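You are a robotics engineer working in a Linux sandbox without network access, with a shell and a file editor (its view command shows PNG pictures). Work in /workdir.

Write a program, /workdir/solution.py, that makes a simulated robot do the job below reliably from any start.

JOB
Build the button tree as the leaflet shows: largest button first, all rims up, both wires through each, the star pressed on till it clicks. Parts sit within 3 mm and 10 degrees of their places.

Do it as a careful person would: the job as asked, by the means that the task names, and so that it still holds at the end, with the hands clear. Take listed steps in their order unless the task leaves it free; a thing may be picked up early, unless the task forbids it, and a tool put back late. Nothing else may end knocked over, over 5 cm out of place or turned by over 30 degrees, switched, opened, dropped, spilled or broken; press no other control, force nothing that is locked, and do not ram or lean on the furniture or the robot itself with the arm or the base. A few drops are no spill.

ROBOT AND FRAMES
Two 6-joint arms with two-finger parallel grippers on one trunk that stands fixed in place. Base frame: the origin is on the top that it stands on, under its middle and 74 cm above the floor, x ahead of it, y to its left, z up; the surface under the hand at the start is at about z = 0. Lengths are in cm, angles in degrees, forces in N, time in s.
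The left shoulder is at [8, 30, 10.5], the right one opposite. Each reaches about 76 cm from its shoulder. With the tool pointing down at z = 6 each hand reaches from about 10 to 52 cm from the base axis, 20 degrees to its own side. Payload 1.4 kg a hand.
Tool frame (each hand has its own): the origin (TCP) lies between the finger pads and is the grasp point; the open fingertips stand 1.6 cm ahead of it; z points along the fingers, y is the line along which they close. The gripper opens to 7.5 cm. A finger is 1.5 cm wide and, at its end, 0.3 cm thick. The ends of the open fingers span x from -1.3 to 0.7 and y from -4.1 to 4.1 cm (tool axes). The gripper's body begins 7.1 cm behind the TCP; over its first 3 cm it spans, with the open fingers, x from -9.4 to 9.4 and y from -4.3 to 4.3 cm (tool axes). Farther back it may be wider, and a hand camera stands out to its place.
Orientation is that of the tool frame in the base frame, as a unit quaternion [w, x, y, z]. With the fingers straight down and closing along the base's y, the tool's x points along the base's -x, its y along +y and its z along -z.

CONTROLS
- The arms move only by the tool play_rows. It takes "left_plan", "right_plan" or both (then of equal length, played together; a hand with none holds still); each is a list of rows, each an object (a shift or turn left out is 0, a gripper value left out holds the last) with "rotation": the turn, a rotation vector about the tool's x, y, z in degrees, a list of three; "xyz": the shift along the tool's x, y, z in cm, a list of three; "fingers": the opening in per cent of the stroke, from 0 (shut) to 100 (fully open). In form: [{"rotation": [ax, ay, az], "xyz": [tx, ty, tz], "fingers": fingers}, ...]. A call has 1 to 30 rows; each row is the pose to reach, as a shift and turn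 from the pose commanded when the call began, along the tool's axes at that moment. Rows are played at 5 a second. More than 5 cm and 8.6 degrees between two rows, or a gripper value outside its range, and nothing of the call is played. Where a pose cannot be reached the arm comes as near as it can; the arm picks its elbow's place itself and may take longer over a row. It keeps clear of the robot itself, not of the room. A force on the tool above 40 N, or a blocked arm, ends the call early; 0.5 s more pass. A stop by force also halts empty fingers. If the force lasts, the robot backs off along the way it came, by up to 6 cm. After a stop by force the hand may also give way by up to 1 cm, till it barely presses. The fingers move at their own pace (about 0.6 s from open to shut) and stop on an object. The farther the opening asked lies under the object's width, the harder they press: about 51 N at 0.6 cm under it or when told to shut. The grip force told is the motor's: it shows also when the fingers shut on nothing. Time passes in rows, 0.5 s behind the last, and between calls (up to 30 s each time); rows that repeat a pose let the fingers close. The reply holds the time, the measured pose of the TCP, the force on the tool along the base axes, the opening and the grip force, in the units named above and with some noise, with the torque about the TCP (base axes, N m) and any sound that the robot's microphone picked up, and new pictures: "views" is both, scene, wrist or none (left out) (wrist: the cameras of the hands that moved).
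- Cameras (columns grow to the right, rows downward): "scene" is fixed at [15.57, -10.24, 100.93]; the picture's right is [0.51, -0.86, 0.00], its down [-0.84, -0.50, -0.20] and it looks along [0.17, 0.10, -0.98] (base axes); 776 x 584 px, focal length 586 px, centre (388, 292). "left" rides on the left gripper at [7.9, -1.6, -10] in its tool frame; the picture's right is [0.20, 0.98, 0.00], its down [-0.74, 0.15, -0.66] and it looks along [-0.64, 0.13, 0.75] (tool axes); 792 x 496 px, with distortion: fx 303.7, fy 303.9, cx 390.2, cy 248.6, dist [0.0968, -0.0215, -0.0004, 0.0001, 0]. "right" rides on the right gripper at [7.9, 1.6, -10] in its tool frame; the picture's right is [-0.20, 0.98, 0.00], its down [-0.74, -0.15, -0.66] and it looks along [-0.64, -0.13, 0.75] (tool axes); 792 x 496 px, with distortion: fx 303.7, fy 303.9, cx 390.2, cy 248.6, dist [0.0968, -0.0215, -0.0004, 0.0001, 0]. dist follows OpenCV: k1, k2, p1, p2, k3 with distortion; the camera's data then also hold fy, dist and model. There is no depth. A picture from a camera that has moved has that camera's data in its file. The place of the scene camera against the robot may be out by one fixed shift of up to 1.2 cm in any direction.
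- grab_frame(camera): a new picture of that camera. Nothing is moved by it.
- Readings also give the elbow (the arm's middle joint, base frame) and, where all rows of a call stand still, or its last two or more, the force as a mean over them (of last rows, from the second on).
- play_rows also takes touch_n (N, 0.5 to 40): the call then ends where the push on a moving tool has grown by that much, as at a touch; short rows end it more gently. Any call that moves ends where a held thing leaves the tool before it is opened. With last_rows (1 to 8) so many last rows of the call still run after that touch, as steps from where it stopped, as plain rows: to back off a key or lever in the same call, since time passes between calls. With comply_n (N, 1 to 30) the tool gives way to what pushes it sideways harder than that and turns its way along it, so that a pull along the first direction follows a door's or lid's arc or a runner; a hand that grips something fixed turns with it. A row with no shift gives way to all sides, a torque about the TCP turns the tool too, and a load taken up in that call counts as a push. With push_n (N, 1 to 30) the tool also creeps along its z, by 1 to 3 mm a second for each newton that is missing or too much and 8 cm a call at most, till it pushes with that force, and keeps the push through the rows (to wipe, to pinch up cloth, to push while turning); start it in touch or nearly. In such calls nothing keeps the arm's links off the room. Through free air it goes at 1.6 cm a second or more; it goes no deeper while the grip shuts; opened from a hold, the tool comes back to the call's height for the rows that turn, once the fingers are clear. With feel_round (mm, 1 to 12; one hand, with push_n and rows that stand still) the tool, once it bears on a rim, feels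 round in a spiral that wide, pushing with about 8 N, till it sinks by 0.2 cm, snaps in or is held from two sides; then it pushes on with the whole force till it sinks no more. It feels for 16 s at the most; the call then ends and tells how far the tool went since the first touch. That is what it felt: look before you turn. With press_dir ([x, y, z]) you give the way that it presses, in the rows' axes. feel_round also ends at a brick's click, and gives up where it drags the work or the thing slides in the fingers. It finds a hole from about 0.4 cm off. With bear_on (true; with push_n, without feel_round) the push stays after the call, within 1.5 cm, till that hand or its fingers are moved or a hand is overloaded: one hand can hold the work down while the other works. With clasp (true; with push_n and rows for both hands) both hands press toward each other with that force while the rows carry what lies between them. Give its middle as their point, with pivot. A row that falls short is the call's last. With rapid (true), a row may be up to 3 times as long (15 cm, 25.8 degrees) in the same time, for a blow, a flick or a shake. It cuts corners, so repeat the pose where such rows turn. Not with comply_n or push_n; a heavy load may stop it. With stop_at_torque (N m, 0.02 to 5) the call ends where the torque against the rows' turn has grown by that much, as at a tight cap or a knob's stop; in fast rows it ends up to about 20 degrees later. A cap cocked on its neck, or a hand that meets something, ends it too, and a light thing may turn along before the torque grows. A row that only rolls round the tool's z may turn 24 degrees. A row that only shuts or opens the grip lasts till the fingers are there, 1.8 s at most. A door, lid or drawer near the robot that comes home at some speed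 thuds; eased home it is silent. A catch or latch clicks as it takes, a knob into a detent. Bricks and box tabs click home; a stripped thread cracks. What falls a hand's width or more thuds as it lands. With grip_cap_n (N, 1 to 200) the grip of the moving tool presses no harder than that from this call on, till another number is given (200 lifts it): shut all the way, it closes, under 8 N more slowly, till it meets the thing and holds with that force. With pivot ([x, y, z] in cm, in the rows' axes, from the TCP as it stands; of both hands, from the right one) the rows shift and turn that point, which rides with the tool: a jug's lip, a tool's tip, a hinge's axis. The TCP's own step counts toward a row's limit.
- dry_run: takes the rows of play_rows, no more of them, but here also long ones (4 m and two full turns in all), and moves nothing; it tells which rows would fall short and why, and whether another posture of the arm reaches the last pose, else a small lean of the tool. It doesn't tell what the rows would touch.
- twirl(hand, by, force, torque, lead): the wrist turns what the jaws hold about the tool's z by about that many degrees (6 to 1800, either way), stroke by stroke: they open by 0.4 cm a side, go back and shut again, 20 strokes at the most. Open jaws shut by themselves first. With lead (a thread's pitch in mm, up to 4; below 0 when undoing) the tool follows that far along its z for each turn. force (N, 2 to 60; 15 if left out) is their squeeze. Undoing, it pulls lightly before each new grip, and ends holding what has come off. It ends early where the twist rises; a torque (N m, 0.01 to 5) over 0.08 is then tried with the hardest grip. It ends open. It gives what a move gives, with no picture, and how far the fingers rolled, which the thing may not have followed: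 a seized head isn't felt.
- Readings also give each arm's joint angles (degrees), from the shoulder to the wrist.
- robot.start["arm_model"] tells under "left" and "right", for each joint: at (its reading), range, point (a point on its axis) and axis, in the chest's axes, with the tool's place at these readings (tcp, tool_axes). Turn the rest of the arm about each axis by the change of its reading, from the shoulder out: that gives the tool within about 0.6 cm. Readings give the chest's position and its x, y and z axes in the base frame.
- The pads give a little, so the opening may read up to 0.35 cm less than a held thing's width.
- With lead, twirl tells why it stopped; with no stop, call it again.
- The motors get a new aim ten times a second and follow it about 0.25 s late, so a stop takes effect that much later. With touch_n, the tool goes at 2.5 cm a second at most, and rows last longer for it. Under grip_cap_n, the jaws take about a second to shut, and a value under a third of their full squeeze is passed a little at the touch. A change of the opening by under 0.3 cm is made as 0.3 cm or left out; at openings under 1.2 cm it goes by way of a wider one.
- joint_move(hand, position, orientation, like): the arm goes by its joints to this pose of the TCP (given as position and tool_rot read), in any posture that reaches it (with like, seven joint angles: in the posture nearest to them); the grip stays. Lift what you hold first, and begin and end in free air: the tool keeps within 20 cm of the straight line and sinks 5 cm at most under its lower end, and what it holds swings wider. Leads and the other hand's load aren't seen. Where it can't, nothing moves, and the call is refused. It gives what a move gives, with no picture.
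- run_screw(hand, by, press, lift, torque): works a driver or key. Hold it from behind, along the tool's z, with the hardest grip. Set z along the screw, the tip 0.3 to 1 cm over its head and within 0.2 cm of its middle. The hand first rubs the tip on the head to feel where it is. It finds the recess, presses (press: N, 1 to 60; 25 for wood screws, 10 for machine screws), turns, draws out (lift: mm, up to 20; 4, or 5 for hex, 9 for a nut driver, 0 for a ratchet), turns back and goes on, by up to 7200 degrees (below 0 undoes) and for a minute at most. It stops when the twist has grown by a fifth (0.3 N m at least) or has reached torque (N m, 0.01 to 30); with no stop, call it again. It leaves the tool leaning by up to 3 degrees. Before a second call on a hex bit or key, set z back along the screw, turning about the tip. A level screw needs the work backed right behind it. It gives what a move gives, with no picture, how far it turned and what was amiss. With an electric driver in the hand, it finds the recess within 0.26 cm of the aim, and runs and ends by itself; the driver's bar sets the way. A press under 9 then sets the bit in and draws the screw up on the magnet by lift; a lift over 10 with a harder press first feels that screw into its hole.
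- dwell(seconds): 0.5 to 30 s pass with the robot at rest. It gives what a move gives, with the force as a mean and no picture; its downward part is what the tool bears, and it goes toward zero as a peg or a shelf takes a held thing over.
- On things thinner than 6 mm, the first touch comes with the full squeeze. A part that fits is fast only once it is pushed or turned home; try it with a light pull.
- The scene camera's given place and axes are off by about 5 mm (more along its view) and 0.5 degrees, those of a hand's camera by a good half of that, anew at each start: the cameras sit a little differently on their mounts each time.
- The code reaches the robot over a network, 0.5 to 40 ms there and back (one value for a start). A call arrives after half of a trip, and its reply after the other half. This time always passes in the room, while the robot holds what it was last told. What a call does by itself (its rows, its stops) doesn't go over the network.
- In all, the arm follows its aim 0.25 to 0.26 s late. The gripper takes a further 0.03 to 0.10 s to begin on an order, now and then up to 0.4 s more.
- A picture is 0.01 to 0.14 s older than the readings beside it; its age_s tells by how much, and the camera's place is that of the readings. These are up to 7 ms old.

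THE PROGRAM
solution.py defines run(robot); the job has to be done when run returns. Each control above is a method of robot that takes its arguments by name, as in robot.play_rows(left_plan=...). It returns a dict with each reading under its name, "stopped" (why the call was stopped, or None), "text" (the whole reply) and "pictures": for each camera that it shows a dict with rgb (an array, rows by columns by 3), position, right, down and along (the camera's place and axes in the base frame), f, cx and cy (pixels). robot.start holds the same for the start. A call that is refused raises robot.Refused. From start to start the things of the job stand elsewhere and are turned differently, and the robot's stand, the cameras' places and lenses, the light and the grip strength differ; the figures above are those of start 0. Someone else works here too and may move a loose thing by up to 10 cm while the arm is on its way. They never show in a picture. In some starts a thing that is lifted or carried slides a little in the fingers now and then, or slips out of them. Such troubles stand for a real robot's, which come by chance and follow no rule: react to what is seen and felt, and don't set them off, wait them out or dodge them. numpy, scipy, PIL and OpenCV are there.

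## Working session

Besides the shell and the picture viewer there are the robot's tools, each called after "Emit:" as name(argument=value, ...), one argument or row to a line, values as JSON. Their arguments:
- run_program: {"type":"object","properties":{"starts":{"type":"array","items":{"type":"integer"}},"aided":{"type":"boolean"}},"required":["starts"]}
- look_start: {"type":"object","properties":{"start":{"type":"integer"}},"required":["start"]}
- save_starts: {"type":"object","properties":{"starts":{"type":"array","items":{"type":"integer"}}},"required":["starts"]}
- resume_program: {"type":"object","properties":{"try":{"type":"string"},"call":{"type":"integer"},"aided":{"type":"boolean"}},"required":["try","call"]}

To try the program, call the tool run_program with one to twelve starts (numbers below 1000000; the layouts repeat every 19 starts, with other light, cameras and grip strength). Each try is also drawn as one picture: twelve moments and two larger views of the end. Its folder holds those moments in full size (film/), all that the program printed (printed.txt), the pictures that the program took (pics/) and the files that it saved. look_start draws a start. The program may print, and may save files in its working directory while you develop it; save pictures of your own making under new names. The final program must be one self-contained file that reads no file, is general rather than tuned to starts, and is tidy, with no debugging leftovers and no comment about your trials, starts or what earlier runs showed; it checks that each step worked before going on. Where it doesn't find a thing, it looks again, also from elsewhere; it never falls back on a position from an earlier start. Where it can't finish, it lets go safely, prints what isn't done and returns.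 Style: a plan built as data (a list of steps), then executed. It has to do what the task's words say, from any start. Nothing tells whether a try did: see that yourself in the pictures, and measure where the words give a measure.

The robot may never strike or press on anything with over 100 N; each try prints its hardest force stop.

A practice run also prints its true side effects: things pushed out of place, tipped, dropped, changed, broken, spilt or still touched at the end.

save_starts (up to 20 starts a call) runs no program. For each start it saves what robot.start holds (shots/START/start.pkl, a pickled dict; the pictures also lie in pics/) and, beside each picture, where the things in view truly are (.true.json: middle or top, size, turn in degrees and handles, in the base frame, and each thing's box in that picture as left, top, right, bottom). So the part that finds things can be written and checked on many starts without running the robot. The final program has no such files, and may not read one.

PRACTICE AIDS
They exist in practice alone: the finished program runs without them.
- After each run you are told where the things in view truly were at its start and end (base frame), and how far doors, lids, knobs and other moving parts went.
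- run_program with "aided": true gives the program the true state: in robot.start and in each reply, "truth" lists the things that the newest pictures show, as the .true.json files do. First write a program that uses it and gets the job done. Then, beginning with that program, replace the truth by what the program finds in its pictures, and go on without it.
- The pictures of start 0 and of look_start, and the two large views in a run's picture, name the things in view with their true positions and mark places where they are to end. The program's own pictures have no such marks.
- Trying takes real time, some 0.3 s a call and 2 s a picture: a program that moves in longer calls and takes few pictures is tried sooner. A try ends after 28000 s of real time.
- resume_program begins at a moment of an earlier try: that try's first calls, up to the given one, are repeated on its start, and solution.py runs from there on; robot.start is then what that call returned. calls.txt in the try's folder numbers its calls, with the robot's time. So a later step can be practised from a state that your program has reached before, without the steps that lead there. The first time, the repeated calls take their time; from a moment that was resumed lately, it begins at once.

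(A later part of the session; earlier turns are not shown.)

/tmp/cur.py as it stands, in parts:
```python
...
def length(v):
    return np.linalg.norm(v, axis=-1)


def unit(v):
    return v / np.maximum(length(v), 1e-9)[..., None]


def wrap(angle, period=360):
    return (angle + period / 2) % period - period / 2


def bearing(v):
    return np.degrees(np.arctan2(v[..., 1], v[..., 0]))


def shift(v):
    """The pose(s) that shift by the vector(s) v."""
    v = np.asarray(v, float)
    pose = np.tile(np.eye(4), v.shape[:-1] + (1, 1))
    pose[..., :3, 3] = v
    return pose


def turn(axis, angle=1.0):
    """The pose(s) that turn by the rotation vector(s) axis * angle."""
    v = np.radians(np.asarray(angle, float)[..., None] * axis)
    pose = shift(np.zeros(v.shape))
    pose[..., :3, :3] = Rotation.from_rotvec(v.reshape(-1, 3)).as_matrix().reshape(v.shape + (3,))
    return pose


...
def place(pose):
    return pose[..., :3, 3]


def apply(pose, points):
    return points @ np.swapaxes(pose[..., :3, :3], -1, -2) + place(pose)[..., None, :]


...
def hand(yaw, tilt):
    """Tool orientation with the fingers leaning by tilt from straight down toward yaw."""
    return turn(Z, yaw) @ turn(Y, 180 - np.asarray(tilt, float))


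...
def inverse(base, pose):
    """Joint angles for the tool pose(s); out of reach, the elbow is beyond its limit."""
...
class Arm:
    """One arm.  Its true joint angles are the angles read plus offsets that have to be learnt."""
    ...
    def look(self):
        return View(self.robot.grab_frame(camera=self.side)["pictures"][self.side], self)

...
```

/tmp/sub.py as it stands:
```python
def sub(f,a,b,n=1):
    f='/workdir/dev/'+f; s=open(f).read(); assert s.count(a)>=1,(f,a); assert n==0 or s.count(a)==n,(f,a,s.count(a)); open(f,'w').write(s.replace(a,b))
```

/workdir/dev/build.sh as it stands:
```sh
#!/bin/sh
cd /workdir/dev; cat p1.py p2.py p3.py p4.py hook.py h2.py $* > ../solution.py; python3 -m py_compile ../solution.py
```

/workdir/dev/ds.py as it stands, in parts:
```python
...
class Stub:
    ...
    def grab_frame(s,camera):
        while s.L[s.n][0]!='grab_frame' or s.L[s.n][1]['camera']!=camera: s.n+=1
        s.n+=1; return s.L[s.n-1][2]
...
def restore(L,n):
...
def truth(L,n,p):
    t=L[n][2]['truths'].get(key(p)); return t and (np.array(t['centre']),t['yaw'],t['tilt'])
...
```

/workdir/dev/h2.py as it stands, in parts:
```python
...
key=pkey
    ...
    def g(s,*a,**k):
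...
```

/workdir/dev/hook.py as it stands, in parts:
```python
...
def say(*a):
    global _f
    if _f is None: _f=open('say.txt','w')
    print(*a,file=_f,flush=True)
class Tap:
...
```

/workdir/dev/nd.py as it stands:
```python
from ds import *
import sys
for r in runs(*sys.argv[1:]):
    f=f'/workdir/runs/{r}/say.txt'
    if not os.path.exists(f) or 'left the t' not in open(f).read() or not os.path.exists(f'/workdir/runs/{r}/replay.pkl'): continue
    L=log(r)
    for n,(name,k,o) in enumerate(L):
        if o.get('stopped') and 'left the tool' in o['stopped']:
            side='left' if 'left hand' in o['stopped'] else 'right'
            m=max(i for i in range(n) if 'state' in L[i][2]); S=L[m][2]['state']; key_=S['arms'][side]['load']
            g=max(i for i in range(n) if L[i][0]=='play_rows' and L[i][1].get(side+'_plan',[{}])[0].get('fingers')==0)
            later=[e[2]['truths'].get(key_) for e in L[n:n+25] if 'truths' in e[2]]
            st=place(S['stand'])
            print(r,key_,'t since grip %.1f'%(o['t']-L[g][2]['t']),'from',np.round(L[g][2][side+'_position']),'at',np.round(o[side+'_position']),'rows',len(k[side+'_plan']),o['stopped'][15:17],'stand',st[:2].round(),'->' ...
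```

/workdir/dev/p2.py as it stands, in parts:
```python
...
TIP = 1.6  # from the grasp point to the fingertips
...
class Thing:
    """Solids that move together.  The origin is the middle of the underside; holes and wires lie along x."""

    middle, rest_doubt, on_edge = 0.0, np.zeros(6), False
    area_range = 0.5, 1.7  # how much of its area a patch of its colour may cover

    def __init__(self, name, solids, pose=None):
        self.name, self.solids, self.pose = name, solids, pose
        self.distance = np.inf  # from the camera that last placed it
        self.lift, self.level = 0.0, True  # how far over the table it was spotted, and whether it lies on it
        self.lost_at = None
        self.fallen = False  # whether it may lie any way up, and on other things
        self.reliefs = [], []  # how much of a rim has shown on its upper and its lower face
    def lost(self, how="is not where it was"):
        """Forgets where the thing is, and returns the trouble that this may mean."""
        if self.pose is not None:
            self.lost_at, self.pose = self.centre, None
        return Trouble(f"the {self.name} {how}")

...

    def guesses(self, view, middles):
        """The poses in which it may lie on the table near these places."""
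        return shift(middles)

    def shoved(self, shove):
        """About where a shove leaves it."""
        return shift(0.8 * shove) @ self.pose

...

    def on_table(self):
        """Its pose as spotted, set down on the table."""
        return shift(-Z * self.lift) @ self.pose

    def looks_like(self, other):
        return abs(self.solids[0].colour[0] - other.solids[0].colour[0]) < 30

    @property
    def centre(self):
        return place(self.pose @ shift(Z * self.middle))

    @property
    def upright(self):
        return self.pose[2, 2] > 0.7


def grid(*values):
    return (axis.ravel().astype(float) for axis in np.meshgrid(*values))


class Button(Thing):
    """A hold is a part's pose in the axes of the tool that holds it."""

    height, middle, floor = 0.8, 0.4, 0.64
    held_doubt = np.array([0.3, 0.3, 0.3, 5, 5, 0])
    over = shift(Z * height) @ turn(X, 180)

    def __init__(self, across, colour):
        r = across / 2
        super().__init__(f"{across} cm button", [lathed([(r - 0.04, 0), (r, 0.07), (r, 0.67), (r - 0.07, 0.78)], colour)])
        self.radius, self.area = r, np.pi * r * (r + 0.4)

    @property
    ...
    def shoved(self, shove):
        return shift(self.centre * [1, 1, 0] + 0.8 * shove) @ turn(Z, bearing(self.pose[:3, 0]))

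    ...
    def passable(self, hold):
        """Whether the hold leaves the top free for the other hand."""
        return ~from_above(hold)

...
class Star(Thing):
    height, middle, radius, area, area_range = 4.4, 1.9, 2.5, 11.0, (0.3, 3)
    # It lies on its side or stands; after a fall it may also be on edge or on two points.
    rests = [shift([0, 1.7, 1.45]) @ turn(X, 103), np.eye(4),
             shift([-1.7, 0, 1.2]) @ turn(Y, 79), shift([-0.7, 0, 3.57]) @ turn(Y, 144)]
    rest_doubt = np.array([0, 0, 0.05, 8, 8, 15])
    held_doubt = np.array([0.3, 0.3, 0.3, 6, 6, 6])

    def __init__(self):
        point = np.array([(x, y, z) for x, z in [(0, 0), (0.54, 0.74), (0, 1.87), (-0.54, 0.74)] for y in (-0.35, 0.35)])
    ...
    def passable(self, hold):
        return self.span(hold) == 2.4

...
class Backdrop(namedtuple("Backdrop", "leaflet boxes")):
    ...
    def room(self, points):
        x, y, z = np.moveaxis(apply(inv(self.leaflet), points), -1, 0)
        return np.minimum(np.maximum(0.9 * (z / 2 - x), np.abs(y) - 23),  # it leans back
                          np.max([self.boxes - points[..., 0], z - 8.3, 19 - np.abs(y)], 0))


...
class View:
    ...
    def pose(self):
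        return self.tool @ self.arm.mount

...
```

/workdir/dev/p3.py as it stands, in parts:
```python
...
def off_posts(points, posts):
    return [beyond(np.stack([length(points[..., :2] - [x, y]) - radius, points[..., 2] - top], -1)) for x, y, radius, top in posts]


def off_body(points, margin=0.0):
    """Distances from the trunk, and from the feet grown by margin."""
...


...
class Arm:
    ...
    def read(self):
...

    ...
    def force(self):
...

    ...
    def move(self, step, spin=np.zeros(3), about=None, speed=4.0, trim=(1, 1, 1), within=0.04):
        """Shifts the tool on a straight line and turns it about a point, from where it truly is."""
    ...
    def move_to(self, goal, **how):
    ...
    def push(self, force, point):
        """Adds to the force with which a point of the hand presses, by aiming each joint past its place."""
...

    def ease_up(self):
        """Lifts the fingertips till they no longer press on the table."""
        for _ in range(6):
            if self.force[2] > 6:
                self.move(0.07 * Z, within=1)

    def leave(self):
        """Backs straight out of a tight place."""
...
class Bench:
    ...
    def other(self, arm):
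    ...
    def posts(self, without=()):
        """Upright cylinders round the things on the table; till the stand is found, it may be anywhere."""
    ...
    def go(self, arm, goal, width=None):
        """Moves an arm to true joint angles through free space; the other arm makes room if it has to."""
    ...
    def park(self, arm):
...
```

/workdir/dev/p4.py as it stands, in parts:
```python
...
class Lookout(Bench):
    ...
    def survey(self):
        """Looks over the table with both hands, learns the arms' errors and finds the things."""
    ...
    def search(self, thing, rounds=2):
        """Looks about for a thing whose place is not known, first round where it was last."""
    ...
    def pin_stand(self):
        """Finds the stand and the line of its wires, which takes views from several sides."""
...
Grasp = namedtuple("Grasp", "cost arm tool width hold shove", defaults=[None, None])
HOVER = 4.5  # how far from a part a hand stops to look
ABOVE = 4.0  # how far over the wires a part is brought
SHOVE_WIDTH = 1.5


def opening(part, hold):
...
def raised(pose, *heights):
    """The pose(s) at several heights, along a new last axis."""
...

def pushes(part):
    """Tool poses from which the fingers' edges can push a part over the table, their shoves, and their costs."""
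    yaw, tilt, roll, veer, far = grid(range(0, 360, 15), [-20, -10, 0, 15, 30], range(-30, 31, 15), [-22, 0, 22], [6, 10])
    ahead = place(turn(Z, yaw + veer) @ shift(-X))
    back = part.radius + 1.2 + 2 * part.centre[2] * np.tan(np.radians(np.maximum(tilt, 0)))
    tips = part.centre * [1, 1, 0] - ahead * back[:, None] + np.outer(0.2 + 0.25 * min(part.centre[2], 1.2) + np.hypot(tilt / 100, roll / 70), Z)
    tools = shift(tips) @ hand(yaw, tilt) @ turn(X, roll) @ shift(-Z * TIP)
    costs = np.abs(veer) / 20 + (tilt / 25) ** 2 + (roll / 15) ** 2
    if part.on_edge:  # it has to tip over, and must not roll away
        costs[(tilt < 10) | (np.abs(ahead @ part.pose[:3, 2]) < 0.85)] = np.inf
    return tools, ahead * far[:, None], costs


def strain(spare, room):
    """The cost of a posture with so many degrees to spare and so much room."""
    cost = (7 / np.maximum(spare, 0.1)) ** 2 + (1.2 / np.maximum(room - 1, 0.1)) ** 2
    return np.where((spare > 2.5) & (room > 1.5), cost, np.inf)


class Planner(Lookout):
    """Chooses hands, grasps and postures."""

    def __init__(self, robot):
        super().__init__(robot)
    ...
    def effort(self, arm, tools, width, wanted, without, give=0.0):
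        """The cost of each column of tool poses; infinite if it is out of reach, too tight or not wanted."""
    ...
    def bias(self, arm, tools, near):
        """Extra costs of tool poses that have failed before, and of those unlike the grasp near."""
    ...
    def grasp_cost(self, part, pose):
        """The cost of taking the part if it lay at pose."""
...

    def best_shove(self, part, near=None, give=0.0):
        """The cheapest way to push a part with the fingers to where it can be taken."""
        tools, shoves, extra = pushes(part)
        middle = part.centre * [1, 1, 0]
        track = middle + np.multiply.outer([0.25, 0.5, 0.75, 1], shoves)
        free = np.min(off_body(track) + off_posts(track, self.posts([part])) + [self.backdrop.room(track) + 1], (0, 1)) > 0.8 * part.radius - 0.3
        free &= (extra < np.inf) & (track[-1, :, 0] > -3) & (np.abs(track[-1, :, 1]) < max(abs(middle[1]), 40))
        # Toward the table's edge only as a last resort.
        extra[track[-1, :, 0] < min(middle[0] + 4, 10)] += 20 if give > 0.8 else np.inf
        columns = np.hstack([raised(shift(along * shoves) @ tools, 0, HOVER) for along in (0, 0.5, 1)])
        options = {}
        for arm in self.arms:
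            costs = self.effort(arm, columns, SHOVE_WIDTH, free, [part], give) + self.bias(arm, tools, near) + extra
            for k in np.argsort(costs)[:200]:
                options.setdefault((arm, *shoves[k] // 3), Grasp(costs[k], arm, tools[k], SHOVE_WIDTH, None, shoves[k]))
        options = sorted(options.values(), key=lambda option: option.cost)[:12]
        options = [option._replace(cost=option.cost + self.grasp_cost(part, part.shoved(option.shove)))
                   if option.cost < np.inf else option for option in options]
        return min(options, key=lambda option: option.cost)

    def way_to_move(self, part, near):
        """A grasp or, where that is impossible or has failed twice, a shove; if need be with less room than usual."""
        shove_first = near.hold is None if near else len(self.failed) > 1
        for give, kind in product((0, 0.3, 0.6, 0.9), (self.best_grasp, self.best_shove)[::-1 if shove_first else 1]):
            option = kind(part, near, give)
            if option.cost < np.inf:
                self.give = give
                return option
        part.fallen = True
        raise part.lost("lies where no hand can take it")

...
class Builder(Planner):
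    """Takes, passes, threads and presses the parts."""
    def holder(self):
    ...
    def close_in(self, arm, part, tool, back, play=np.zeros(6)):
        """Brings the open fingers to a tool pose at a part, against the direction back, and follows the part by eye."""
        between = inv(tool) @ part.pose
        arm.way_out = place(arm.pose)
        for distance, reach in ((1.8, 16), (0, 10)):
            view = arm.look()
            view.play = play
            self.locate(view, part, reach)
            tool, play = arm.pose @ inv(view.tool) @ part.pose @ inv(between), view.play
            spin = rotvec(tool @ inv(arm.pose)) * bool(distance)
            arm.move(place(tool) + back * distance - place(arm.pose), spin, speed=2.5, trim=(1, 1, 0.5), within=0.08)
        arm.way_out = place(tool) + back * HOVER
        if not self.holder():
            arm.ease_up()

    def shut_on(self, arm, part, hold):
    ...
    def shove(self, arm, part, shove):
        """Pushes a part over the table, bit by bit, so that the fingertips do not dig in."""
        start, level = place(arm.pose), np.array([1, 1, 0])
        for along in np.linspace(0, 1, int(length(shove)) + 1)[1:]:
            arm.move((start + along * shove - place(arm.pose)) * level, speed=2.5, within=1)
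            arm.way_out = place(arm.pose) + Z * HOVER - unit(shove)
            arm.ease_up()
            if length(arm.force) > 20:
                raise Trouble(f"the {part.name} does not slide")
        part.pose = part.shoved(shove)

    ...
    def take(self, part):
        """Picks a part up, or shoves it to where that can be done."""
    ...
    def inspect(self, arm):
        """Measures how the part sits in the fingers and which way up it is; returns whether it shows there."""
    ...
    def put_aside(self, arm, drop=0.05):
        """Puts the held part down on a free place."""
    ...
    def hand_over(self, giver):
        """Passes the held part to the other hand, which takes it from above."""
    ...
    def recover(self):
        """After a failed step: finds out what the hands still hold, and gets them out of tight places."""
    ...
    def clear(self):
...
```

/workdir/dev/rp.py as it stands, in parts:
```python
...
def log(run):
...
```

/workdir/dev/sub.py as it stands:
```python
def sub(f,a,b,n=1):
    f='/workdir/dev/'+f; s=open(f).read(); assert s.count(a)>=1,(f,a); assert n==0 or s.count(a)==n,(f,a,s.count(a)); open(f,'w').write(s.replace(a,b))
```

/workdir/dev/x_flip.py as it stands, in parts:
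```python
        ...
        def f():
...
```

```bash
cd /workdir/dev; cat x_flip.py
cp p4.py p4_ctx10.py; cp p2.py p2_ctx10.py; cp p3.py p3_ctx10.py
cat > x_drag.py <<'E'

def run(robot):
    global TAP
    TAP=Tap(robot); b=Builder(TAP); b.survey(); b.pin_stand()
    def now(p):
        o=TAP.dwell(seconds=.5); return [(t['centre'],t['yaw'],t['tilt']) for t in o['truth'] if key(p) in(t['size'][0],t['name'])]
    def drag(p,force,tiltw,dirw):
        b.search(p)
        crown=apply(p.pose,np.array([[0,0,2.9]]))[0]+Z*.36 if isinstance(p,Star) else p.centre+Z*.35
        yaw,tilt=grid(range(0,360,15),[tiltw])
        tools=shift(crown+np.outer(.58*np.abs(np.sin(np.radians(tilt))),Z))@hand(yaw,tilt)@shift(-Z*TIP)
        best=(np.inf,)
        for a in b.arms:
          for d in range(0,360,30):
            sh=place(turn(Z,d)@shift(X*6)); track=p.centre*[1,1,0]+np.outer([.3,.6,1],sh)
            if np.min(off_body(track)+off_posts(track,b.posts([p]))+[b.backdrop.room(track)])<p.radius+.5: continue
            c=b.effort(a,np.hstack([raised(shift(k*sh)@tools,0,HOVER) for k in(0,1)]),0,True,[p])+np.abs(wrap(yaw+dirw-d))/20
            if c.min()<best[0]: best=c.min(),a,tools[c.argmin()],sh,wrap(d-yaw[c.argmin()])
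        if best[0]==np.inf: say('no drag',p.name); return
        _,a,tool,sh,rel=best
        b.park(b.other(a)); b.go(a,inverse(a.base,shift(Z*HOVER)@tool),0); a.move_to(shift(Z*HOVER)@tool,within=.5)
        b.close_in(a,p,tool,Z); t0=now(p); start=place(a.pose); F=[a.force.round()]
        a.push(-force*Z,place(a.pose@shift(Z*TIP))); F.append(a.force.round()); dz=place(a.pose)-start
        for al in np.linspace(0,1,7)[1:]:
            a.move((start+al*sh-place(a.pose))*[1,1,0],speed=2.5,within=1,trim=(1,1,0)); F.append(a.force.round())
        went=place(a.pose)-start; a.way_out=place(a.pose)+Z*HOVER; a.leave(); a.move(Z*2,within=1)
        t1=now(p)
        say('DRAG',p.name,'force',force,'tilt',tiltw,'rel',rel,'want',sh[:2],'sank',dz,'went',went,t0,t1,'moved',t0 and t1 and np.subtract(t1[0][0],t0[0][0]),np.array(F)[[0,1,3,7]].tolist())
        p.pose=shift(sh)@p.pose; p.lost()
    def safe(f,*a):
        try: f(*a)
        except Trouble as e: say('T',e); b.recover()
    for args in ((8,20,180),(8,0,90),(8,30,0)): safe(drag,b.loose[7],*args)
    for args in ((8,20,180),(5,0,90)): safe(drag,b.loose[5],*args)
    p=b.loose[3]; b.take(p); a=b.holder(); b.inspect(a); a.hold=a.hold@p.over
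    while p.passable(b.holder().hold): b.hand_over(b.holder())
    b.put_aside(b.holder())
    for args in ((8,20,180),(5,0,90),(8,30,0),(12,20,90)): safe(drag,p,*args)
E
./build.sh x_drag.py
```

```text
_mp=make_plan
def make_plan(b):
    def flip(p):
        def f():
            if b.holder() is None: b.pin_stand(); b.take(p)
            a=b.holder()
            if not getattr(p,'done',0):
                b.feel_load(a,a.look()); a.hold=a.hold@p.over; b.hand_over(a); p.done=1; a=b.holder()
            b.feel_load(a,a.look()); b.put_aside(a)
        return Step('flip '+p.name,None,[f])
    P=_mp(b); return P[:1]+[flip(p) for p in b.loose[:-1]]+P[1:]
```

Emit:
run_program(
  starts=[0,16],
  aided=true,
)

```text
start 0: the program ran to its end; ended at 383 s after 302 calls; force stops 2, the hardest at 57 N; side effects: none; picture: runs/026_start0/film.png
truly, at the start (base frame, cm): tree stand middle [20.7, 1.7, 6.4], turned 138.0 degrees; coat button middle [37.4, -15.0, 0.4], turned 80.0 degrees; coat button middle [38.2, 12.8, 0.4], turned -137.0 degrees; coat button middle [49.8, 20.4, 0.4], turned -172.0 degrees; coat button middle [25.8, -11.7, 0.4], turned 49.0 degrees; coat button middle [24.1, 20.3, 0.4], turned -93.0 degrees; coat button middle [35.5, -3.4, 0.4], turned 117.0 degrees; coat button middle [35.0, 21.6, 0.4], turned 11.0 degrees; tree star middle [12.2, -15.6, 0.9], turned 144.0 degrees; stock box middle [66.5, -32.5, 4.1], turned -90.0 degrees; stock box middle [66.5, 39.5, 4.1], turned -90.0 degrees; leaflet middle [66.3, 8.5, 13.3], turned -88.0 degrees; stock box middle [66.5, -52.5, 4.1], turned -90.0 degrees
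truly, at the end (base frame, cm): tree stand middle [20.7, 1.7, 6.4], turned 138.0 degrees; coat button middle [37.4, -15.0, 0.4], turned 80.0 degrees; coat button middle [38.2, 12.8, 0.4], turned -137.0 degrees; coat button middle [49.8, 20.4, 0.4], turned -172.0 degrees; coat button middle [29.5, 12.7, 0.4], turned 99.0 degrees; coat button middle [24.1, 20.3, 0.4], turned -93.0 degrees; coat button middle [28.3, -1.8, 0.4], turned 117.0 degrees; coat button middle [35.0, 21.6, 0.4], turned 11.0 degrees; tree star middle [11.4, -15.7, 0.9], turned 109.0 degrees; leaflet middle [66.3, 8.5, 13.3], turned -88.0 degrees; stock box middle [66.5, -32.5, 4.1], turned -90.0 degrees; stock box middle [66.5, 39.5, 4.1], turned -90.0 degrees; stock box middle [66.5, -52.5, 4.1], turned -90.0 degrees

start 16: the program ran to its end; ended at 391 s after 323 calls; force stops 3, the hardest at 50 N; side effects: none; picture: runs/026_start16/film.png
truly, at the start (base frame, cm): tree stand middle [40.8, 4.6, 6.4], turned -179.0 degrees; coat button middle [37.2, -30.2, 0.4], turned 64.0 degrees; coat button middle [21.3, 1.4, 0.4], turned 149.0 degrees; coat button middle [42.6, 23.9, 0.4], turned 44.0 degrees; coat button middle [21.6, -12.5, 0.4], turned -130.0 degrees; coat button middle [14.7, 14.6, 0.4], turned -113.0 degrees; coat button middle [30.7, -12.0, 0.4], turned 134.0 degrees; coat button middle [28.4, 3.8, 0.4], turned -65.0 degrees; tree star middle [28.8, -28.1, 0.9], turned -162.0 degrees; stock box middle [61.5, 34.5, 4.1], turned -90.0 degrees; stock box middle [61.5, -37.5, 4.1], turned -90.0 degrees; leaflet middle [59.2, -3.8, 13.3], turned -86.0 degrees; stock box middle [61.5, -57.5, 4.1], turned -90.0 degrees
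truly, at the end (base frame, cm): tree stand middle [40.8, 4.6, 6.4], turned -179.0 degrees; coat button middle [37.2, -30.2, 0.4], turned 64.0 degrees; coat button middle [21.3, 1.4, 0.4], turned 149.0 degrees; coat button middle [42.6, 23.9, 0.4], turned 44.0 degrees; coat button middle [23.4, 13.7, 0.4], turned 149.0 degrees; coat button middle [14.7, 14.6, 0.4], turned -113.0 degrees; coat button middle [30.6, -12.9, 0.4], turned 140.0 degrees; coat button middle [28.4, 3.8, 0.4], turned -65.0 degrees; tree star middle [26.1, -25.7, 0.9], turned -97.0 degrees; leaflet middle [59.2, -3.8, 13.3], turned -86.0 degrees; stock box middle [61.5, -37.5, 4.1], turned -90.0 degrees; stock box middle [61.5, 34.5, 4.1], turned -90.0 degrees
```

```bash
cd /workdir/runs; grep -hE "^DRAG|^T |no drag" 026*/say.txt | cut -c1-330
```

```text
DRAG star force 8 tilt 20 rel -180.0 want [0. 6.] sank [-0.34  0.49 -1.18] went [ 0.06  6.03 -1.46] [([12.2, -15.6, 0.9], 144.0, 103)] [([11.4, -16.1, 0.9], 106.0, 103)] moved [-0.8 -0.5  0. ] [[1.0, -1.0, 1.0], [0.0, 2.0, 27.0], [-0.0, -1.0, 16.0], [0.0, -8.0, 9.0]]
DRAG star force 8 tilt 0 rel 90.0 want [-3.   5.2] sank [-0.05 -0.26 -0.21] went [-2.97  5.02 -0.88] [([11.3, -16.1, 0.9], 106.0, 103)] [([11.4, -15.7, 0.9], 107.0, 103)] moved [0.1 0.4 0. ] [[-0.0, -2.0, 5.0], [3.0, 1.0, 24.0], [10.0, -4.0, 24.0], [-0.0, -2.0, -0.0]]
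T the right arm was stopped: stopped in row 4 (right hand): the force on the tool passed its limit at 57 N (the readings are from after the stop); the commanded pose is now the measured one
DRAG 3.2 cm button force 8 tilt 20 rel -180.0 want [-5.2 -3. ] sank [-0.38 -0.3  -0.91] went [-5.11 -3.05 -0.48] [([35.7, -3.2, 0.4], 117.0, 0)] [([28.3, -8.6, 0.4], 116.0, 0)] moved [-7.4 -5.4  0. ] [[-3.0, -3.0, 6.0], [-2.0, -2.0, 31.0], [4.0, 4.0, 17.0], [5.0, 3.0, 19.0]]
DRAG 3.2 cm button force 5 tilt 0 rel 90.0 want [0. 6.] sank [-0.03 -0.   -0.29] went [-0.13  6.07 -0.44] [([28.4, -8.9, 0.4], 116.0, 0)] [([28.3, -1.8, 0.4], 117.0, 0)] moved [-0.1  7.1  0. ] [[-2.0, 4.0, 2.0], [0.0, 2.0, 21.0], [0.0, -6.0, 18.0], [1.0, -6.0, 19.0]]
DRAG 4.3 cm button force 8 tilt 20 rel -180.0 want [-5.2  3. ] sank [-0.3   0.13 -0.75] went [-5.16  3.04 -0.39] [([33.1, 7.1, 0.4], 107.0, 180)] [] moved [] [[0.0, 0.0, 5.0], [-3.0, 2.0, 26.0], [3.0, -4.0, 16.0], [5.0, -3.0, 15.0]]
DRAG 4.3 cm button force 5 tilt 0 rel 90.0 want [3.  5.2] sank [-0.02  0.03 -0.13] went [ 2.99  5.37 -0.13] [([25.6, 12.7, 0.4], 108.0, 180)] [] moved [] [[-2.0, 2.0, 3.0], [2.0, -1.0, 22.0], [-2.0, -3.0, 13.0], [-3.0, -3.0, 13.0]]
T the left arm was stopped: stopped in row 2 (left hand): the force on the tool passed its limit at 40 N (the readings are from after the stop); the commanded pose is now the measured one
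T the 4.3 cm button is not before the fingers
DRAG star force 8 tilt 20 rel -180.0 want [-5.2  3. ] sank [-0.35  0.01 -0.47] went [-4.92  3.1  -1.07] [([28.5, -28.2, 0.9], -162.0, 103)] [([28.4, -28.1, 0.9], -161.0, 103)] moved [-0.1  0.1  0. ] [[-3.0, 2.0, 6.0], [-2.0, 0.0, 27.0], [3.0, -2.0, 15.0], [4.0, -3.0, 5.0]]
DRAG star force 8 tilt 0 rel 90.0 want [-3.   5.2] sank [-0.36 -0.03 -0.37] went [-2.58  4.47 -1.13] [([28.4, -28.1, 0.9], -161.0, 104)] [([26.1, -25.8, 0.9], -97.0, 103)] moved [-2.3  2.3  0. ] [[-1.0, 0.0, 12.0], [3.0, 2.0, 30.0], [5.0, -5.0, 22.0], [9.0, -6.0, 12.0]]
T the right arm was stopped: stopped in row 1 (right hand): the force on the tool passed its limit at 50 N (the readings are from after the stop); the commanded pose is now the measured one
DRAG 3.2 cm button force 8 tilt 20 rel -180.0 want [-5.2 -3. ] sank [-0.26 -0.34 -0.62] went [-5.1  -2.99 -0.3 ] [([30.8, -11.9, 0.4], 134.0, 0)] [([23.6, -16.2, 0.4], 135.0, 0)] moved [-7.2 -4.3  0. ] [[-3.0, -2.0, 6.0], [-3.0, -1.0, 30.0], [4.0, 3.0, 15.0], [4.0, 3.0, 14.0]]
DRAG 3.2 cm button force 5 tilt 0 rel 90.0 want [5.2 3. ] sank [ 0.33  0.08 -0.1 ] went [ 5.05  2.84 -0.1 ] [([23.9, -16.0, 0.4], 135.0, 0)] [([30.6, -12.9, 0.4], 140.0, 0)] moved [6.7 3.1 0. ] [[-2.0, -1.0, 4.0], [1.0, -2.0, 22.0], [-4.0, -4.0, 18.0], [-7.0, -3.0, 20.0]]
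DRAG 4.3 cm button force 8 tilt 20 rel -180.0 want [-6.  0.] sank [-0.31  0.31 -0.62] went [-5.86 -0.21 -0.28] [([24.5, 10.1, 0.4], 149.0, 180)] [([17.5, 10.5, 0.4], 147.0, 180)] moved [-7.   0.4  0. ] [[0.0, 0.0, 3.0], [-1.0, 0.0, 27.0], [6.0, 2.0, 20.0], [7.0, -0.0, 18.0]]
DRAG 4.3 cm button force 5 tilt 0 rel 90.0 want [5.2 3. ] sank [ 0.05  0.02 -0.08] went [ 5.32  3.05 -0.18] [([17.5, 10.5, 0.4], 147.0, 180)] [([22.9, 13.4, 0.4], 149.0, 180)] moved [5.4 2.9 0. ] [[-1.0, -0.0, 1.0], [2.0, -3.0, 20.0], [-5.0, -4.0, 18.0], [-3.0, -0.0, 9.0]]
T the right arm was stopped: stopped in row 1 (right hand): the force on the tool passed its limit at 41 N (the readings are from after the stop); the commanded pose is now the measured one
T the left arm was stopped: stopped in row 3 (left hand): the force on the tool passed its limit at 48 N (the readings are from after the stop); the commanded pose is now the measured one
```

```bash
cd /workdir/dev; cmp p4.py p4_ctx10.py; cmp p3.py p3_ctx10.py; cmp p2.py p2_ctx10.py
grep -h -A22 "thread $" ../runs/025_start217/say.txt | tail -24 | cut -c1-150; cat t7.py | tail -22
```

```text
[823s #634-640 cpu0.2] close_in star left w 4.21 at [ 14.71 -22.46   1.92] tilt 40 q [-72.  59. -48.  70. -39.  75.] star: e[ 0.03 -0.47] z1.74 yaw e-
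[826s #642-642 cpu0.4] pin_stand stand: e[0.11 0.06] z-0.00 yaw e1 n4
[826s #643-643 cpu0.0] feel_load True seen 0.85 hold [0.12 0.04 0.5 ] w 2.38 tilt 102.3 star: e[ 0.17 -0.43] z6.48 yaw e6 truth (array([ 12.7, -23.4, 
[826s #643-643 cpu0.8] meeting [   5.04   29.04    4.26    1.18 1200.    525.  ]
DROP star from [ 21.82 -20.96  13.  ] stand 21.5 to [([20.2, -26.1, 0.9], 103, 'stand 24.5')]
[834s #647] hand_over TROUBLE dropped
[834s #647] fetch TROUBLE dropped
[835s #648-648 cpu0.4] pin_stand stand: e[0.1  0.07] z-0.00 yaw e2 n4
[835s #647-648 cpu0.4] recover 
[835s #648-648 cpu0.4] pin_stand stand: e[0.1  0.07] z-0.00 yaw e1 n4
[849s #655-655 cpu0.6] pin_stand stand: e[-0.    0.05] z-0.00 yaw e2 n6
[849s #648-655 cpu1.5] hover cost 20.5 right shove None
[856s #655-662 cpu0.2] close_in star right w 4.18 at [ 19.98 -27.92   2.2 ] tilt 10 q [ 16. -27.  59.  54.   9. -64.] star: e[-0.04 -0.38] z1.19 yaw e
[858s #664-664 cpu0.6] pin_stand stand: e[0.02 0.06] z-0.00 yaw e1 n6
[858s #665-665 cpu0.0] feel_load True seen 0.86 hold [ 0.64 -0.01  0.55] w 2.29 tilt 102.6 star: e[ 0.   -0.44] z5.69 yaw e1 truth (array([ 20.3, -26.
[858s #665-665 cpu0.8] meeting [  35.22   39.49    4.71    0.38 1200.    813.  ]
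[864s #667-667 cpu0.0] feel_load True seen 0.86 hold [ 0.66 -0.    0.52] w 2.29 tilt 42.1 star: e[-0.07 -0.02] z10.94 yaw e-1 truth (array([33.5, 12.7
--
[948s #713-741 cpu2.9] thread 
   #742 true way [0. 0.] z 14.2 yaw 2 tilt 1 F [2.9 0.1 2.8] 
   #746 true way [0. 0.] z 14.1 yaw 2 tilt 1 F [-4.7 -1.4  5.7] 
[953s #742-747 cpu0.0] press 
[956s #751-751 cpu0.5] is_seated True z 11.82 [0.79 0.73 0.74 0.69] truth (array([ 42.8, -16.9,  14.1]), 48.0, 0)
end t 963.5 calls 753 cpu 114.424420523
                if g.hold is None: x+='S%s'%g.shove[:2].round(); p.pose=p.shoved(g.shove); setq(a,a.rest); a=None; continue
                setq(a,a.q,p.span(g.hold)); a.load,a.hold,a.found=p,g.hold,p.pose
            elif not p.passable(a.hold) and b.onward_effort(a,p,a.hold[None])[0]==np.inf:
                p.pose=b.resting_place(a); x+='>'+mv(b,a,inverse(a.base,shift(Z*HOVER)@p.pose@inv(a.hold)),a.width); a.load=None; setq(a,a.rest); a=None
            elif p.passable(a.hold):
                q,h=b.meeting(a); g=Grasp(0,b.other(a),forward(a.base,q)@a.hold@inv(h),0,h); x+='H(%.0f,%d)'%(b.dbg[0],b.dbg[-1]); x+=mv(b,a,q,a.width); t=g.arm; setq(t,t.rest,opening(p,g.hold)); x+=mv(b,t,inverse(t.base,g.tool@shift(-Z*5.5)),p.span(g.hold))
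                a.load=None; setq(a,a.rest); a=t; a.load,a.hold=p,g.hold
            else: break
        else: raise Trouble('loop')
        col=b.column(b.seats()[b.tree_effort(a,p,a.hold[None]).argmin()]@inv(a.hold)); q=b.watch_post(a,col); w=b.other(a); e=place(forward(w.base,q)@w.mount)-b.stand.centre-Z*WIRE_TOP
        x+=mv(b,w,q,7.5)+mv(b,a,inverse(a.base,col[2]),a.width)+mv(b,w,q,7.5)+f'w{p.span(a.hold):.1f}'*isinstance(p,Star)
    except Trouble as e: x+='!'+str(e)[:19]
    for a in b.arms: a.load=None; setq(a,a.rest)
    return x
def do(s):
    b=bench(s); o=[]; t0=time.time()
    for p in list(b.loose):
        o.append('?' if p.pose is None else plan(b,p)); b.loose.remove(p); b.stand.stack(p)
    return ' '.join([str(s),*o,f'{time.time()-t0:.0f}s'])
if __name__=='__main__':
    import multiprocessing as mp
    print('\n'.join(mp.Pool(2).map(do,range(19),1)))
```

```bash
cd /workdir/dev; cat > /tmp/e.py <<'E'
from sub import sub
s=open('p4.py').read()
a=s.index('def pushes(part):'); b=s.index('def strain(')
s=s[:a]+'''def pushes(part):
    """Tool poses from which the fingers' edges can push a part over the table, and each one's shoves with their costs."""
    (yaw, tilt, roll), (veer, far) = grid(range(0, 360, 15), [-20, -10, 0, 15, 30], range(-30, 31, 15)), grid([-22, 0, 22], [6, 10])
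    ahead = place(turn(Z, yaw[:, None] + veer) @ shift(-X))
    back = part.radius + 1.2 + 2 * part.centre[2] * np.tan(np.radians(np.maximum(tilt, 0)))
    height = 0.2 + 0.25 * min(part.centre[2], 1.2) + np.hypot(tilt / 100, roll / 70)
    tips = part.centre * [1, 1, 0] - ahead * back[:, None, None] + np.outer(height, Z)[:, None]
    tools = shift(tips) @ (hand(yaw, tilt) @ turn(X, roll) @ shift(-Z * TIP))[:, None]
    costs = np.abs(veer) / 20 + ((tilt / 25) ** 2 + (roll / 15) ** 2)[:, None]
    if part.on_edge:  # it has to tip over, and must not roll away
        costs[(tilt[:, None] < 10) | (np.abs(ahead @ part.pose[:3, 2]) < 0.85)] = np.inf
    return tools, ahead * far[:, None], costs


def drags(part):
    """The like for fingertips that are set on a button's face and draw it along."""
    (yaw, tilt, roll), (way, far) = grid(range(0, 360, 15), range(-30, 31, 15), range(-30, 31, 15)), grid(range(0, 360, 15), [5, 9, 14])
    tips = part.centre + np.outer(0.35 + np.abs(tilt) / 105 + np.abs(roll) / 200, Z)
    tools = shift(tips) @ hand(yaw, tilt) @ turn(X, roll) @ shift(-Z * TIP)
    return tools[:, None], place(turn(Z, way) @ shift(np.outer(far, X))), far / 5 + ((tilt / 20) ** 2 + (roll / 20) ** 2)[:, None]


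'''+s[b:]
a=s.index('    def best_shove('); b=s.index('    def way_to_move(')
s=s[:a]+'''    def track_costs(self, part, shoves, give):
        """The costs of sliding a part so: it must get no closer to what it is near already, and should end in the open."""
        middle = part.centre * [1, 1, 0]
        track = middle + np.multiply.outer(np.linspace(0, 1, 7), shoves)
        room = np.array(off_body(track) + off_posts(track, self.posts([part])) + [self.backdrop.room(track) + 1]) - 0.8 * part.radius
        (x, y, _), end = np.moveaxis(track[-1], -1, 0), room[:, -1].min(0)
        free = (room > np.minimum(room[:, :1], 0) - 0.3).all((0, 1)) & (x > -3) & (np.abs(y) < max(abs(middle[1]), 40))
        outward = x < min(middle[0] + 4, 10)  # toward the table's edge only as a last resort
        return np.where(free & (~outward | (give > 0.8)), np.maximum(4 - end, 0) + 20 * outward, np.inf)

    def best_shove(self, part, near=None, give=0.0):
        """The cheapest way to slide a part with the fingers to where it can be taken or, at worst, to a more open place."""
        tools, shoves, extra = (drags if part.draggable else pushes)(part)
        width, options = 0 if part.draggable else SHOVE_WIDTH, {}
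        extra = extra + self.track_costs(part, shoves, give)
        for arm in self.arms:
            flat = tools.reshape(-1, 4, 4)
            start = self.effort(arm, raised(flat, 0, HOVER), width, True, [part], give) + self.bias(arm, flat, near)
            costs = extra + start.reshape(tools.shape[:2])
            best = np.unravel_index(np.argsort(costs, None)[:800], costs.shape)
            chosen, steps = np.broadcast_to(tools, (*costs.shape, 4, 4))[best], np.broadcast_to(shoves, (*costs.shape, 3))[best]
            columns = np.hstack([raised(shift(along * steps) @ chosen, 0, HOVER) for along in (0.5, 1)])
            costs = costs[best] + self.effort(arm, columns, width, costs[best] < np.inf, [part], give)
            for k in np.argsort(costs):
                options.setdefault((arm, *steps[k] // 3), Grasp(costs[k], arm, chosen[k], width, None, steps[k]))
        options = sorted(options.values(), key=lambda option: option.cost)[:12]
        further = 60 if give > 0.8 else np.inf
        options = [option._replace(cost=option.cost + min(self.grasp_cost(part, part.shoved(option.shove)), further))
                   if option.cost < np.inf else option for option in options]
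        return min(options, key=lambda option: option.cost)

'''+s[b:]
open('p4.py','w').write(s)
sub('p4.py','''        """Pushes a part over the table, bit by bit, so that the fingertips do not dig in."""
        start, level = place(arm.pose), np.array([1, 1, 0])
        for along in np.linspace(0, 1, int(length(shove)) + 1)[1:]:
            arm.move((start + along * shove - place(arm.pose)) * level, speed=2.5, within=1)
            arm.way_out = place(arm.pose) + Z * HOVER - unit(shove)
            arm.ease_up()
''','''        """Slides a part over the table, bit by bit, so that the fingertips neither dig in nor lose it."""
        start, level = place(arm.pose), np.array([1, 1, 0])
        for along in np.linspace(0, 1, int(length(shove)) + 1)[1:]:
            arm.bear_down(*DRAG_FORCES) if part.draggable else arm.bear_down()
            arm.move((start + along * shove - place(arm.pose)) * level, speed=2.5, within=1)
            arm.way_out = place(arm.pose) + Z * HOVER - unit(shove) * (not part.draggable)
''')
sub('p4.py',"            if length(arm.force) > 20:","            if length(arm.force) > 25:")
sub('p4.py',"            arm.ease_up()\n","            arm.bear_down()\n")
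sub('p4.py',"SHOVE_WIDTH = 1.5\n","SHOVE_WIDTH = 1.5\nDRAG_FORCES = 6, 13  # N with which the fingertips press on a button to draw it along\n")
sub('p3.py','''    def ease_up(self):
        """Lifts the fingertips till they no longer press on the table."""
        for _ in range(6):
            if self.force[2] > 6:
                self.move(0.07 * Z, within=1)
''','''    def bear_down(self, least=-np.inf, most=6):
        """Lifts or lowers the fingertips till they press with a force in this range; as a rule, hardly at all."""
        for _ in range(7):
            if not least <= self.force[2] <= most:
                self.move(0.07 * Z * np.sign(self.force[2] - most), within=1)
''')
sub('p2.py',"    middle, rest_doubt, on_edge = 0.0, np.zeros(6), False\n","    middle, rest_doubt = 0.0, np.zeros(6)\n    on_edge = draggable = False\n")
sub('p2.py','''    def guesses(self, view, middles):
        yield from shift(middles)
''','''    @property
    def draggable(self):
        return not self.on_edge

    def guesses(self, view, middles):
        yield from shift(middles)
''')
sub('p2.py',"return shift(self.centre * [1, 1, 0] + 0.8 * shove) @ turn(Z, bearing(self.pose[:3, 0]))","return shift(self.centre * [1, 1, 0] + shove) @ turn(Z, bearing(self.pose[:3, 0]))")
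E
cp /tmp/e.py e_.py; python3 e_.py; ./build.sh; cat > wedge.py <<'E'
from ds import *
import time
for r in ('025_start220','025_start206','025_start207'):
    L=log(r); ns=[n for n,e in enumerate(L) if 'state' in e[2]]; b=restore(L,ns[-1]); p=b.loose[0]; t=truth(L,ns[-1],p)
    if p.pose is None: p.pose=shift(p.lost_at-Z*.4)
    print(r,p.name,p.centre,t)
    for _ in range(3):
        t0=time.time()
        try: g=b.way_to_move(p,None)
        except Trouble as e: print('  ',e); break
        print('  ',g.cost.round(1),g.arm.side,'give',b.give,g.shove,'tilt %.0f'%np.degrees(np.arccos(-g.tool[2,2])),'%.1fs'%(time.time()-t0))
        if g.hold is not None: break
        p.pose=p.shoved(g.shove)
E
export OMP_NUM_THREADS=1; cat dv.py | head -12; python3 wedge.py
```

```text
# offline helpers: from dv import *
import sys,pickle,time,types
src=''.join(open(f'/workdir/dev/{f}.py').read() for f in ('p1','p2','p3','p4') if __import__('os').path.exists(f'/workdir/dev/{f}.py'))
open('/tmp/cur.py','w').write(src); exec(compile(src,'/tmp/cur.py','exec'))
from lay import layout
np.set_printoptions(precision=2,suppress=True,linewidth=190)
def calset(s,run='011'):
    st,out,T=pickle.load(open(f'/workdir/runs/{run}_start{s}/cal.pkl','rb'))
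    b=Bench(types.SimpleNamespace(start=st)); A={a.side:a for a in b.arms}
    V=[View(o['pictures'][side],A[side]) for side,o,rep in out if side in A]
    return b,V,layout(s),T
def draw(view,things,around=(),sc=4,box=None,reach=3,size=None):
025_start220 5.3 cm button [39.96  9.79  0.58] (array([39.8, 10.1,  1. ]), 158.0, 14)
   12.7 left give 0.6 [-2.33 -8.69  0.  ] tilt 15 2.1s
   1.3 left give 0 None tilt 25 0.2s
025_start206 4.8 cm button [45.54 10.77  0.4 ] (array([45.4, 10.9,  0.4]), -100.0, 180)
   8.0 left give 0 [-4.5   7.79  0.  ] tilt 33 1.8s
   1.4 left give 0 None tilt 25 0.1s
025_start207 5.3 cm button [ 49.34 -18.37   0.4 ] (array([ 49.2, -18.5,   0.4]), -15.0, 0)
   6.6 right give 0 [-4.83 -1.29  0.  ] tilt 30 2.3s
   1.6 right give 0 None tilt 30 0.1s
```

```bash
cd /workdir/dev; export OMP_NUM_THREADS=1; python3 t7.py | cut -c1-150; time python3 t9.py 30
```

```text
0 r1 l1 l1 r1 l1 r1 l1 r7H(5,743)w0.7 6s
1 r1 l1# l1 l2 l1 r1 l1 r1H(5,682)w0.7 8s
2 r1 l1# l1 l1 l1 r2 l2 r12S[-3. 10.]r2H(6,335)#w0.7 12s
3 r1 l1 l1 r1 l1 l1 l1 r7H(9,735)w3.6 8s
4 r2 l1 l1 l1# ? l1# l1 l2H(7,306)w0.7 8s
5 l1# l1 l1 l1 l7 l1# l1 r3H(7,692)#w0.7 10s
6 l1# r3 l1 l1# l1 l1 l1 r1H(5,669)w0.7 10s
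7 r1 l1 l1 l1# l5S[4. 4.]l1 l1 l1 r1H(5,425)#w0.7 11s
8 r1 r1# l31>r1# r1 r2# r1 r1# l8H(8,119)#w0.7 13s
9 r2 l1 l1 l1# l1 l2# l1 l4H(8,174)w0.7 13s
10 l1 l1 l1 l1# l1 l1 l2 r2H(6,623)w0.7 8s
11 r2 l1# l7 l2 r1# l1# l1# r46g0.3S[9. 4.]r37>r1H(5,682)#w0.7 18s
12 r1 l1 l1 r2 l1 l1 l1 r4H(6,412)w0.7 7s
13 r1 l1 l1 l1# l1 l1# l1 r35>r1H(6,414)#w0.7 11s
14 l1# r1 l1 l1# l1 r1 l1 r1H(6,630)#w0.7 10s
15 r1 l1 l1 l1# l1 r1 r1 r1H(5,352)w0.7 7s
16 r1 l1 l1 l1# l1 l1# l1 r1H(6,422)w0.7 10s
17 l1# l1 l1 l1# l1 l1# l1 r1H(5,282)#w0.7 9s
18 ? r2# l1 l1# r2# l1# l2 r1H(5,608)#w0.7 10s
near,star (1, 1) {'SG': 26, 'G': 60, 'FAIL': 5, 'G!': 4, 'S!G': 7}
near,star (1, 0) {'G': 161, 'SG': 18, 'S!G': 4}
near,star (0, 1) {'G': 104, 'SG': 3, 'S!G': 4, 'S!S!G': 1}
near,star (0, 0) {'G': 161, 'SG': 11, 'S!G': 1}
max t 7.467751979827881
3 7 [9. 2.] [-5. -5.] | 3 7 [7. 6.] [-7. -1.] | 3 7 [8. 3.] [-7. -4.] | 11 7 [40. 11.] [7. 0.] | 16 7 [47.  9.] [6. 4.] | 
real	2m21.202s
user	3m57.046s
sys	0m18.040s
```

```bash
cd /workdir/dev
python3 - <<'E'
from sub import sub
sub('p4.py',"tips = part.centre + np.outer(0.35 + np.abs(tilt)","tips = place(part.pose @ shift(Z * part.face)) + np.outer(0.35 + np.abs(tilt)")
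sub('p2.py',"    height, middle, floor = 0.8, 0.4, 0.64\n","    height, middle, face, floor = 0.8, 0.4, 0.4, 0.64\n")
sub('p2.py',"    height, middle, radius, area, area_range = 4.4, 1.9, 2.5, 11.0, (0.3, 3)","    height, middle, face, radius, area, area_range = 4.4, 1.9, 2.55, 2.5, 11.0, (0.3, 3)")
E
cat > x_drag.py <<'E'

def run(robot):
    global TAP
    TAP=Tap(robot); b=Builder(TAP); b.survey(); b.pin_stand()
    def now(p):
        o=TAP.grab_frame(camera='scene'); t=TAP.truth.get(key(p)); return np.array(t['centre']),t['yaw'],t['tilt']
    sv=Builder.shove; F=[]; mv=Arm.move
    def move(s,*a,**k): mv(s,*a,**k); F.append(s.force[2])
    Arm.move=move
    def shove(s,a,p,sh):
        t0=now(p); F.clear(); n=TAP.n
        try: sv(s,a,p,sh)
        finally:
            a.look(); t1=now(p); say('DRAG',p.name,'tilt %.0f'%np.degrees(np.arccos(-a.pose[2,2])),'want',sh[:2],'moved',(t1[0]-t0[0])[:2],t0[1:],t1[1:],'F',np.round(np.percentile(F,[0,50,100])),'calls',TAP.n-n)
    Builder.shove=shove
    def drag(p):
        b.way_to_move=lambda part,near: b.best_shove(part,near,0.3)
        try: b.take(p)
        except Trouble as e: say('T',e); b.recover()
        del b.way_to_move; b.failed=[]
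    Star.draggable=True
    for k in (7,7,7,7,6,1,1): drag(b.loose[k])
    p=b.loose[3]; b.take(p); a=b.holder(); b.inspect(a); a.hold=a.hold@p.over
    while p.passable(b.holder().hold): b.hand_over(b.holder())
    b.put_aside(b.holder())
    for k in range(3): drag(p)
E
./build.sh x_drag.py
```

```text
(no output)
```

Emit:
run_program(
  starts=[0,16],
  aided=true,
)

```text
start 0: the program ran to its end; ended at 485 s after 428 calls; force stops 0; side effects: none; picture: runs/027_start0/film.png
truly, at the start (base frame, cm): tree stand middle [20.7, 1.7, 6.4], turned 138.0 degrees; coat button middle [37.4, -15.0, 0.4], turned 80.0 degrees; coat button middle [38.2, 12.8, 0.4], turned -137.0 degrees; coat button middle [49.8, 20.4, 0.4], turned -172.0 degrees; coat button middle [25.8, -11.7, 0.4], turned 49.0 degrees; coat button middle [24.1, 20.3, 0.4], turned -93.0 degrees; coat button middle [35.5, -3.4, 0.4], turned 117.0 degrees; coat button middle [35.0, 21.6, 0.4], turned 11.0 degrees; tree star middle [12.2, -15.6, 0.9], turned 144.0 degrees; stock box middle [66.5, -32.5, 4.1], turned -90.0 degrees; stock box middle [66.5, 39.5, 4.1], turned -90.0 degrees; leaflet middle [66.3, 8.5, 13.3], turned -88.0 degrees; stock box middle [66.5, -52.5, 4.1], turned -90.0 degrees
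truly, at the end (base frame, cm): tree stand middle [20.7, 1.7, 6.4], turned 138.0 degrees; coat button middle [37.4, -15.0, 0.4], turned 80.0 degrees; coat button middle [31.5, 15.9, 0.4], turned -138.0 degrees; coat button middle [49.8, 20.4, 0.4], turned -172.0 degrees; coat button middle [34.4, 7.2, 0.4], turned 1.0 degrees; coat button middle [24.1, 20.3, 0.4], turned -93.0 degrees; coat button middle [35.5, -3.4, 0.4], turned 117.0 degrees; tree star middle [12.1, -15.2, 0.9], turned 142.0 degrees; leaflet middle [66.3, 8.5, 13.3], turned -88.0 degrees; stock box middle [66.5, -32.5, 4.1], turned -90.0 degrees; stock box middle [66.5, -52.5, 4.1], turned -90.0 degrees

start 16: the program ran to its end; ended at 482 s after 411 calls; force stops 0; side effects: none; picture: runs/027_start16/film.png
truly, at the start (base frame, cm): tree stand middle [40.8, 4.6, 6.4], turned -179.0 degrees; coat button middle [37.2, -30.2, 0.4], turned 64.0 degrees; coat button middle [21.3, 1.4, 0.4], turned 149.0 degrees; coat button middle [42.6, 23.9, 0.4], turned 44.0 degrees; coat button middle [21.6, -12.5, 0.4], turned -130.0 degrees; coat button middle [14.7, 14.6, 0.4], turned -113.0 degrees; coat button middle [30.7, -12.0, 0.4], turned 134.0 degrees; coat button middle [28.4, 3.8, 0.4], turned -65.0 degrees; tree star middle [28.8, -28.1, 0.9], turned -162.0 degrees; stock box middle [61.5, 34.5, 4.1], turned -90.0 degrees; stock box middle [61.5, -37.5, 4.1], turned -90.0 degrees; leaflet middle [59.2, -3.8, 13.3], turned -86.0 degrees; stock box middle [61.5, -57.5, 4.1], turned -90.0 degrees
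truly, at the end (base frame, cm): tree stand middle [40.8, 4.6, 6.4], turned -179.0 degrees; coat button middle [20.5, 0.5, 0.4], turned 149.0 degrees; coat button middle [42.6, 23.9, 0.4], turned 44.0 degrees; coat button middle [23.1, -9.8, 0.4], turned -161.0 degrees; coat button middle [30.7, -12.0, 0.4], turned 134.0 degrees; tree star middle [28.5, -28.1, 0.9], turned -131.0 degrees; leaflet middle [59.2, -3.8, 13.3], turned -86.0 degrees; stock box middle [61.5, 34.5, 4.1], turned -90.0 degrees
solution.py:1877: RuntimeWarning: invalid value encountered in arccos
  return f'{part.name} {arm.side} w {arm.width} at {place(tool)} tilt {np.degrees(np.arccos(-tool[2,2])):.0f} q {arm.q.round()} {err(part)} F {arm.force}'
```

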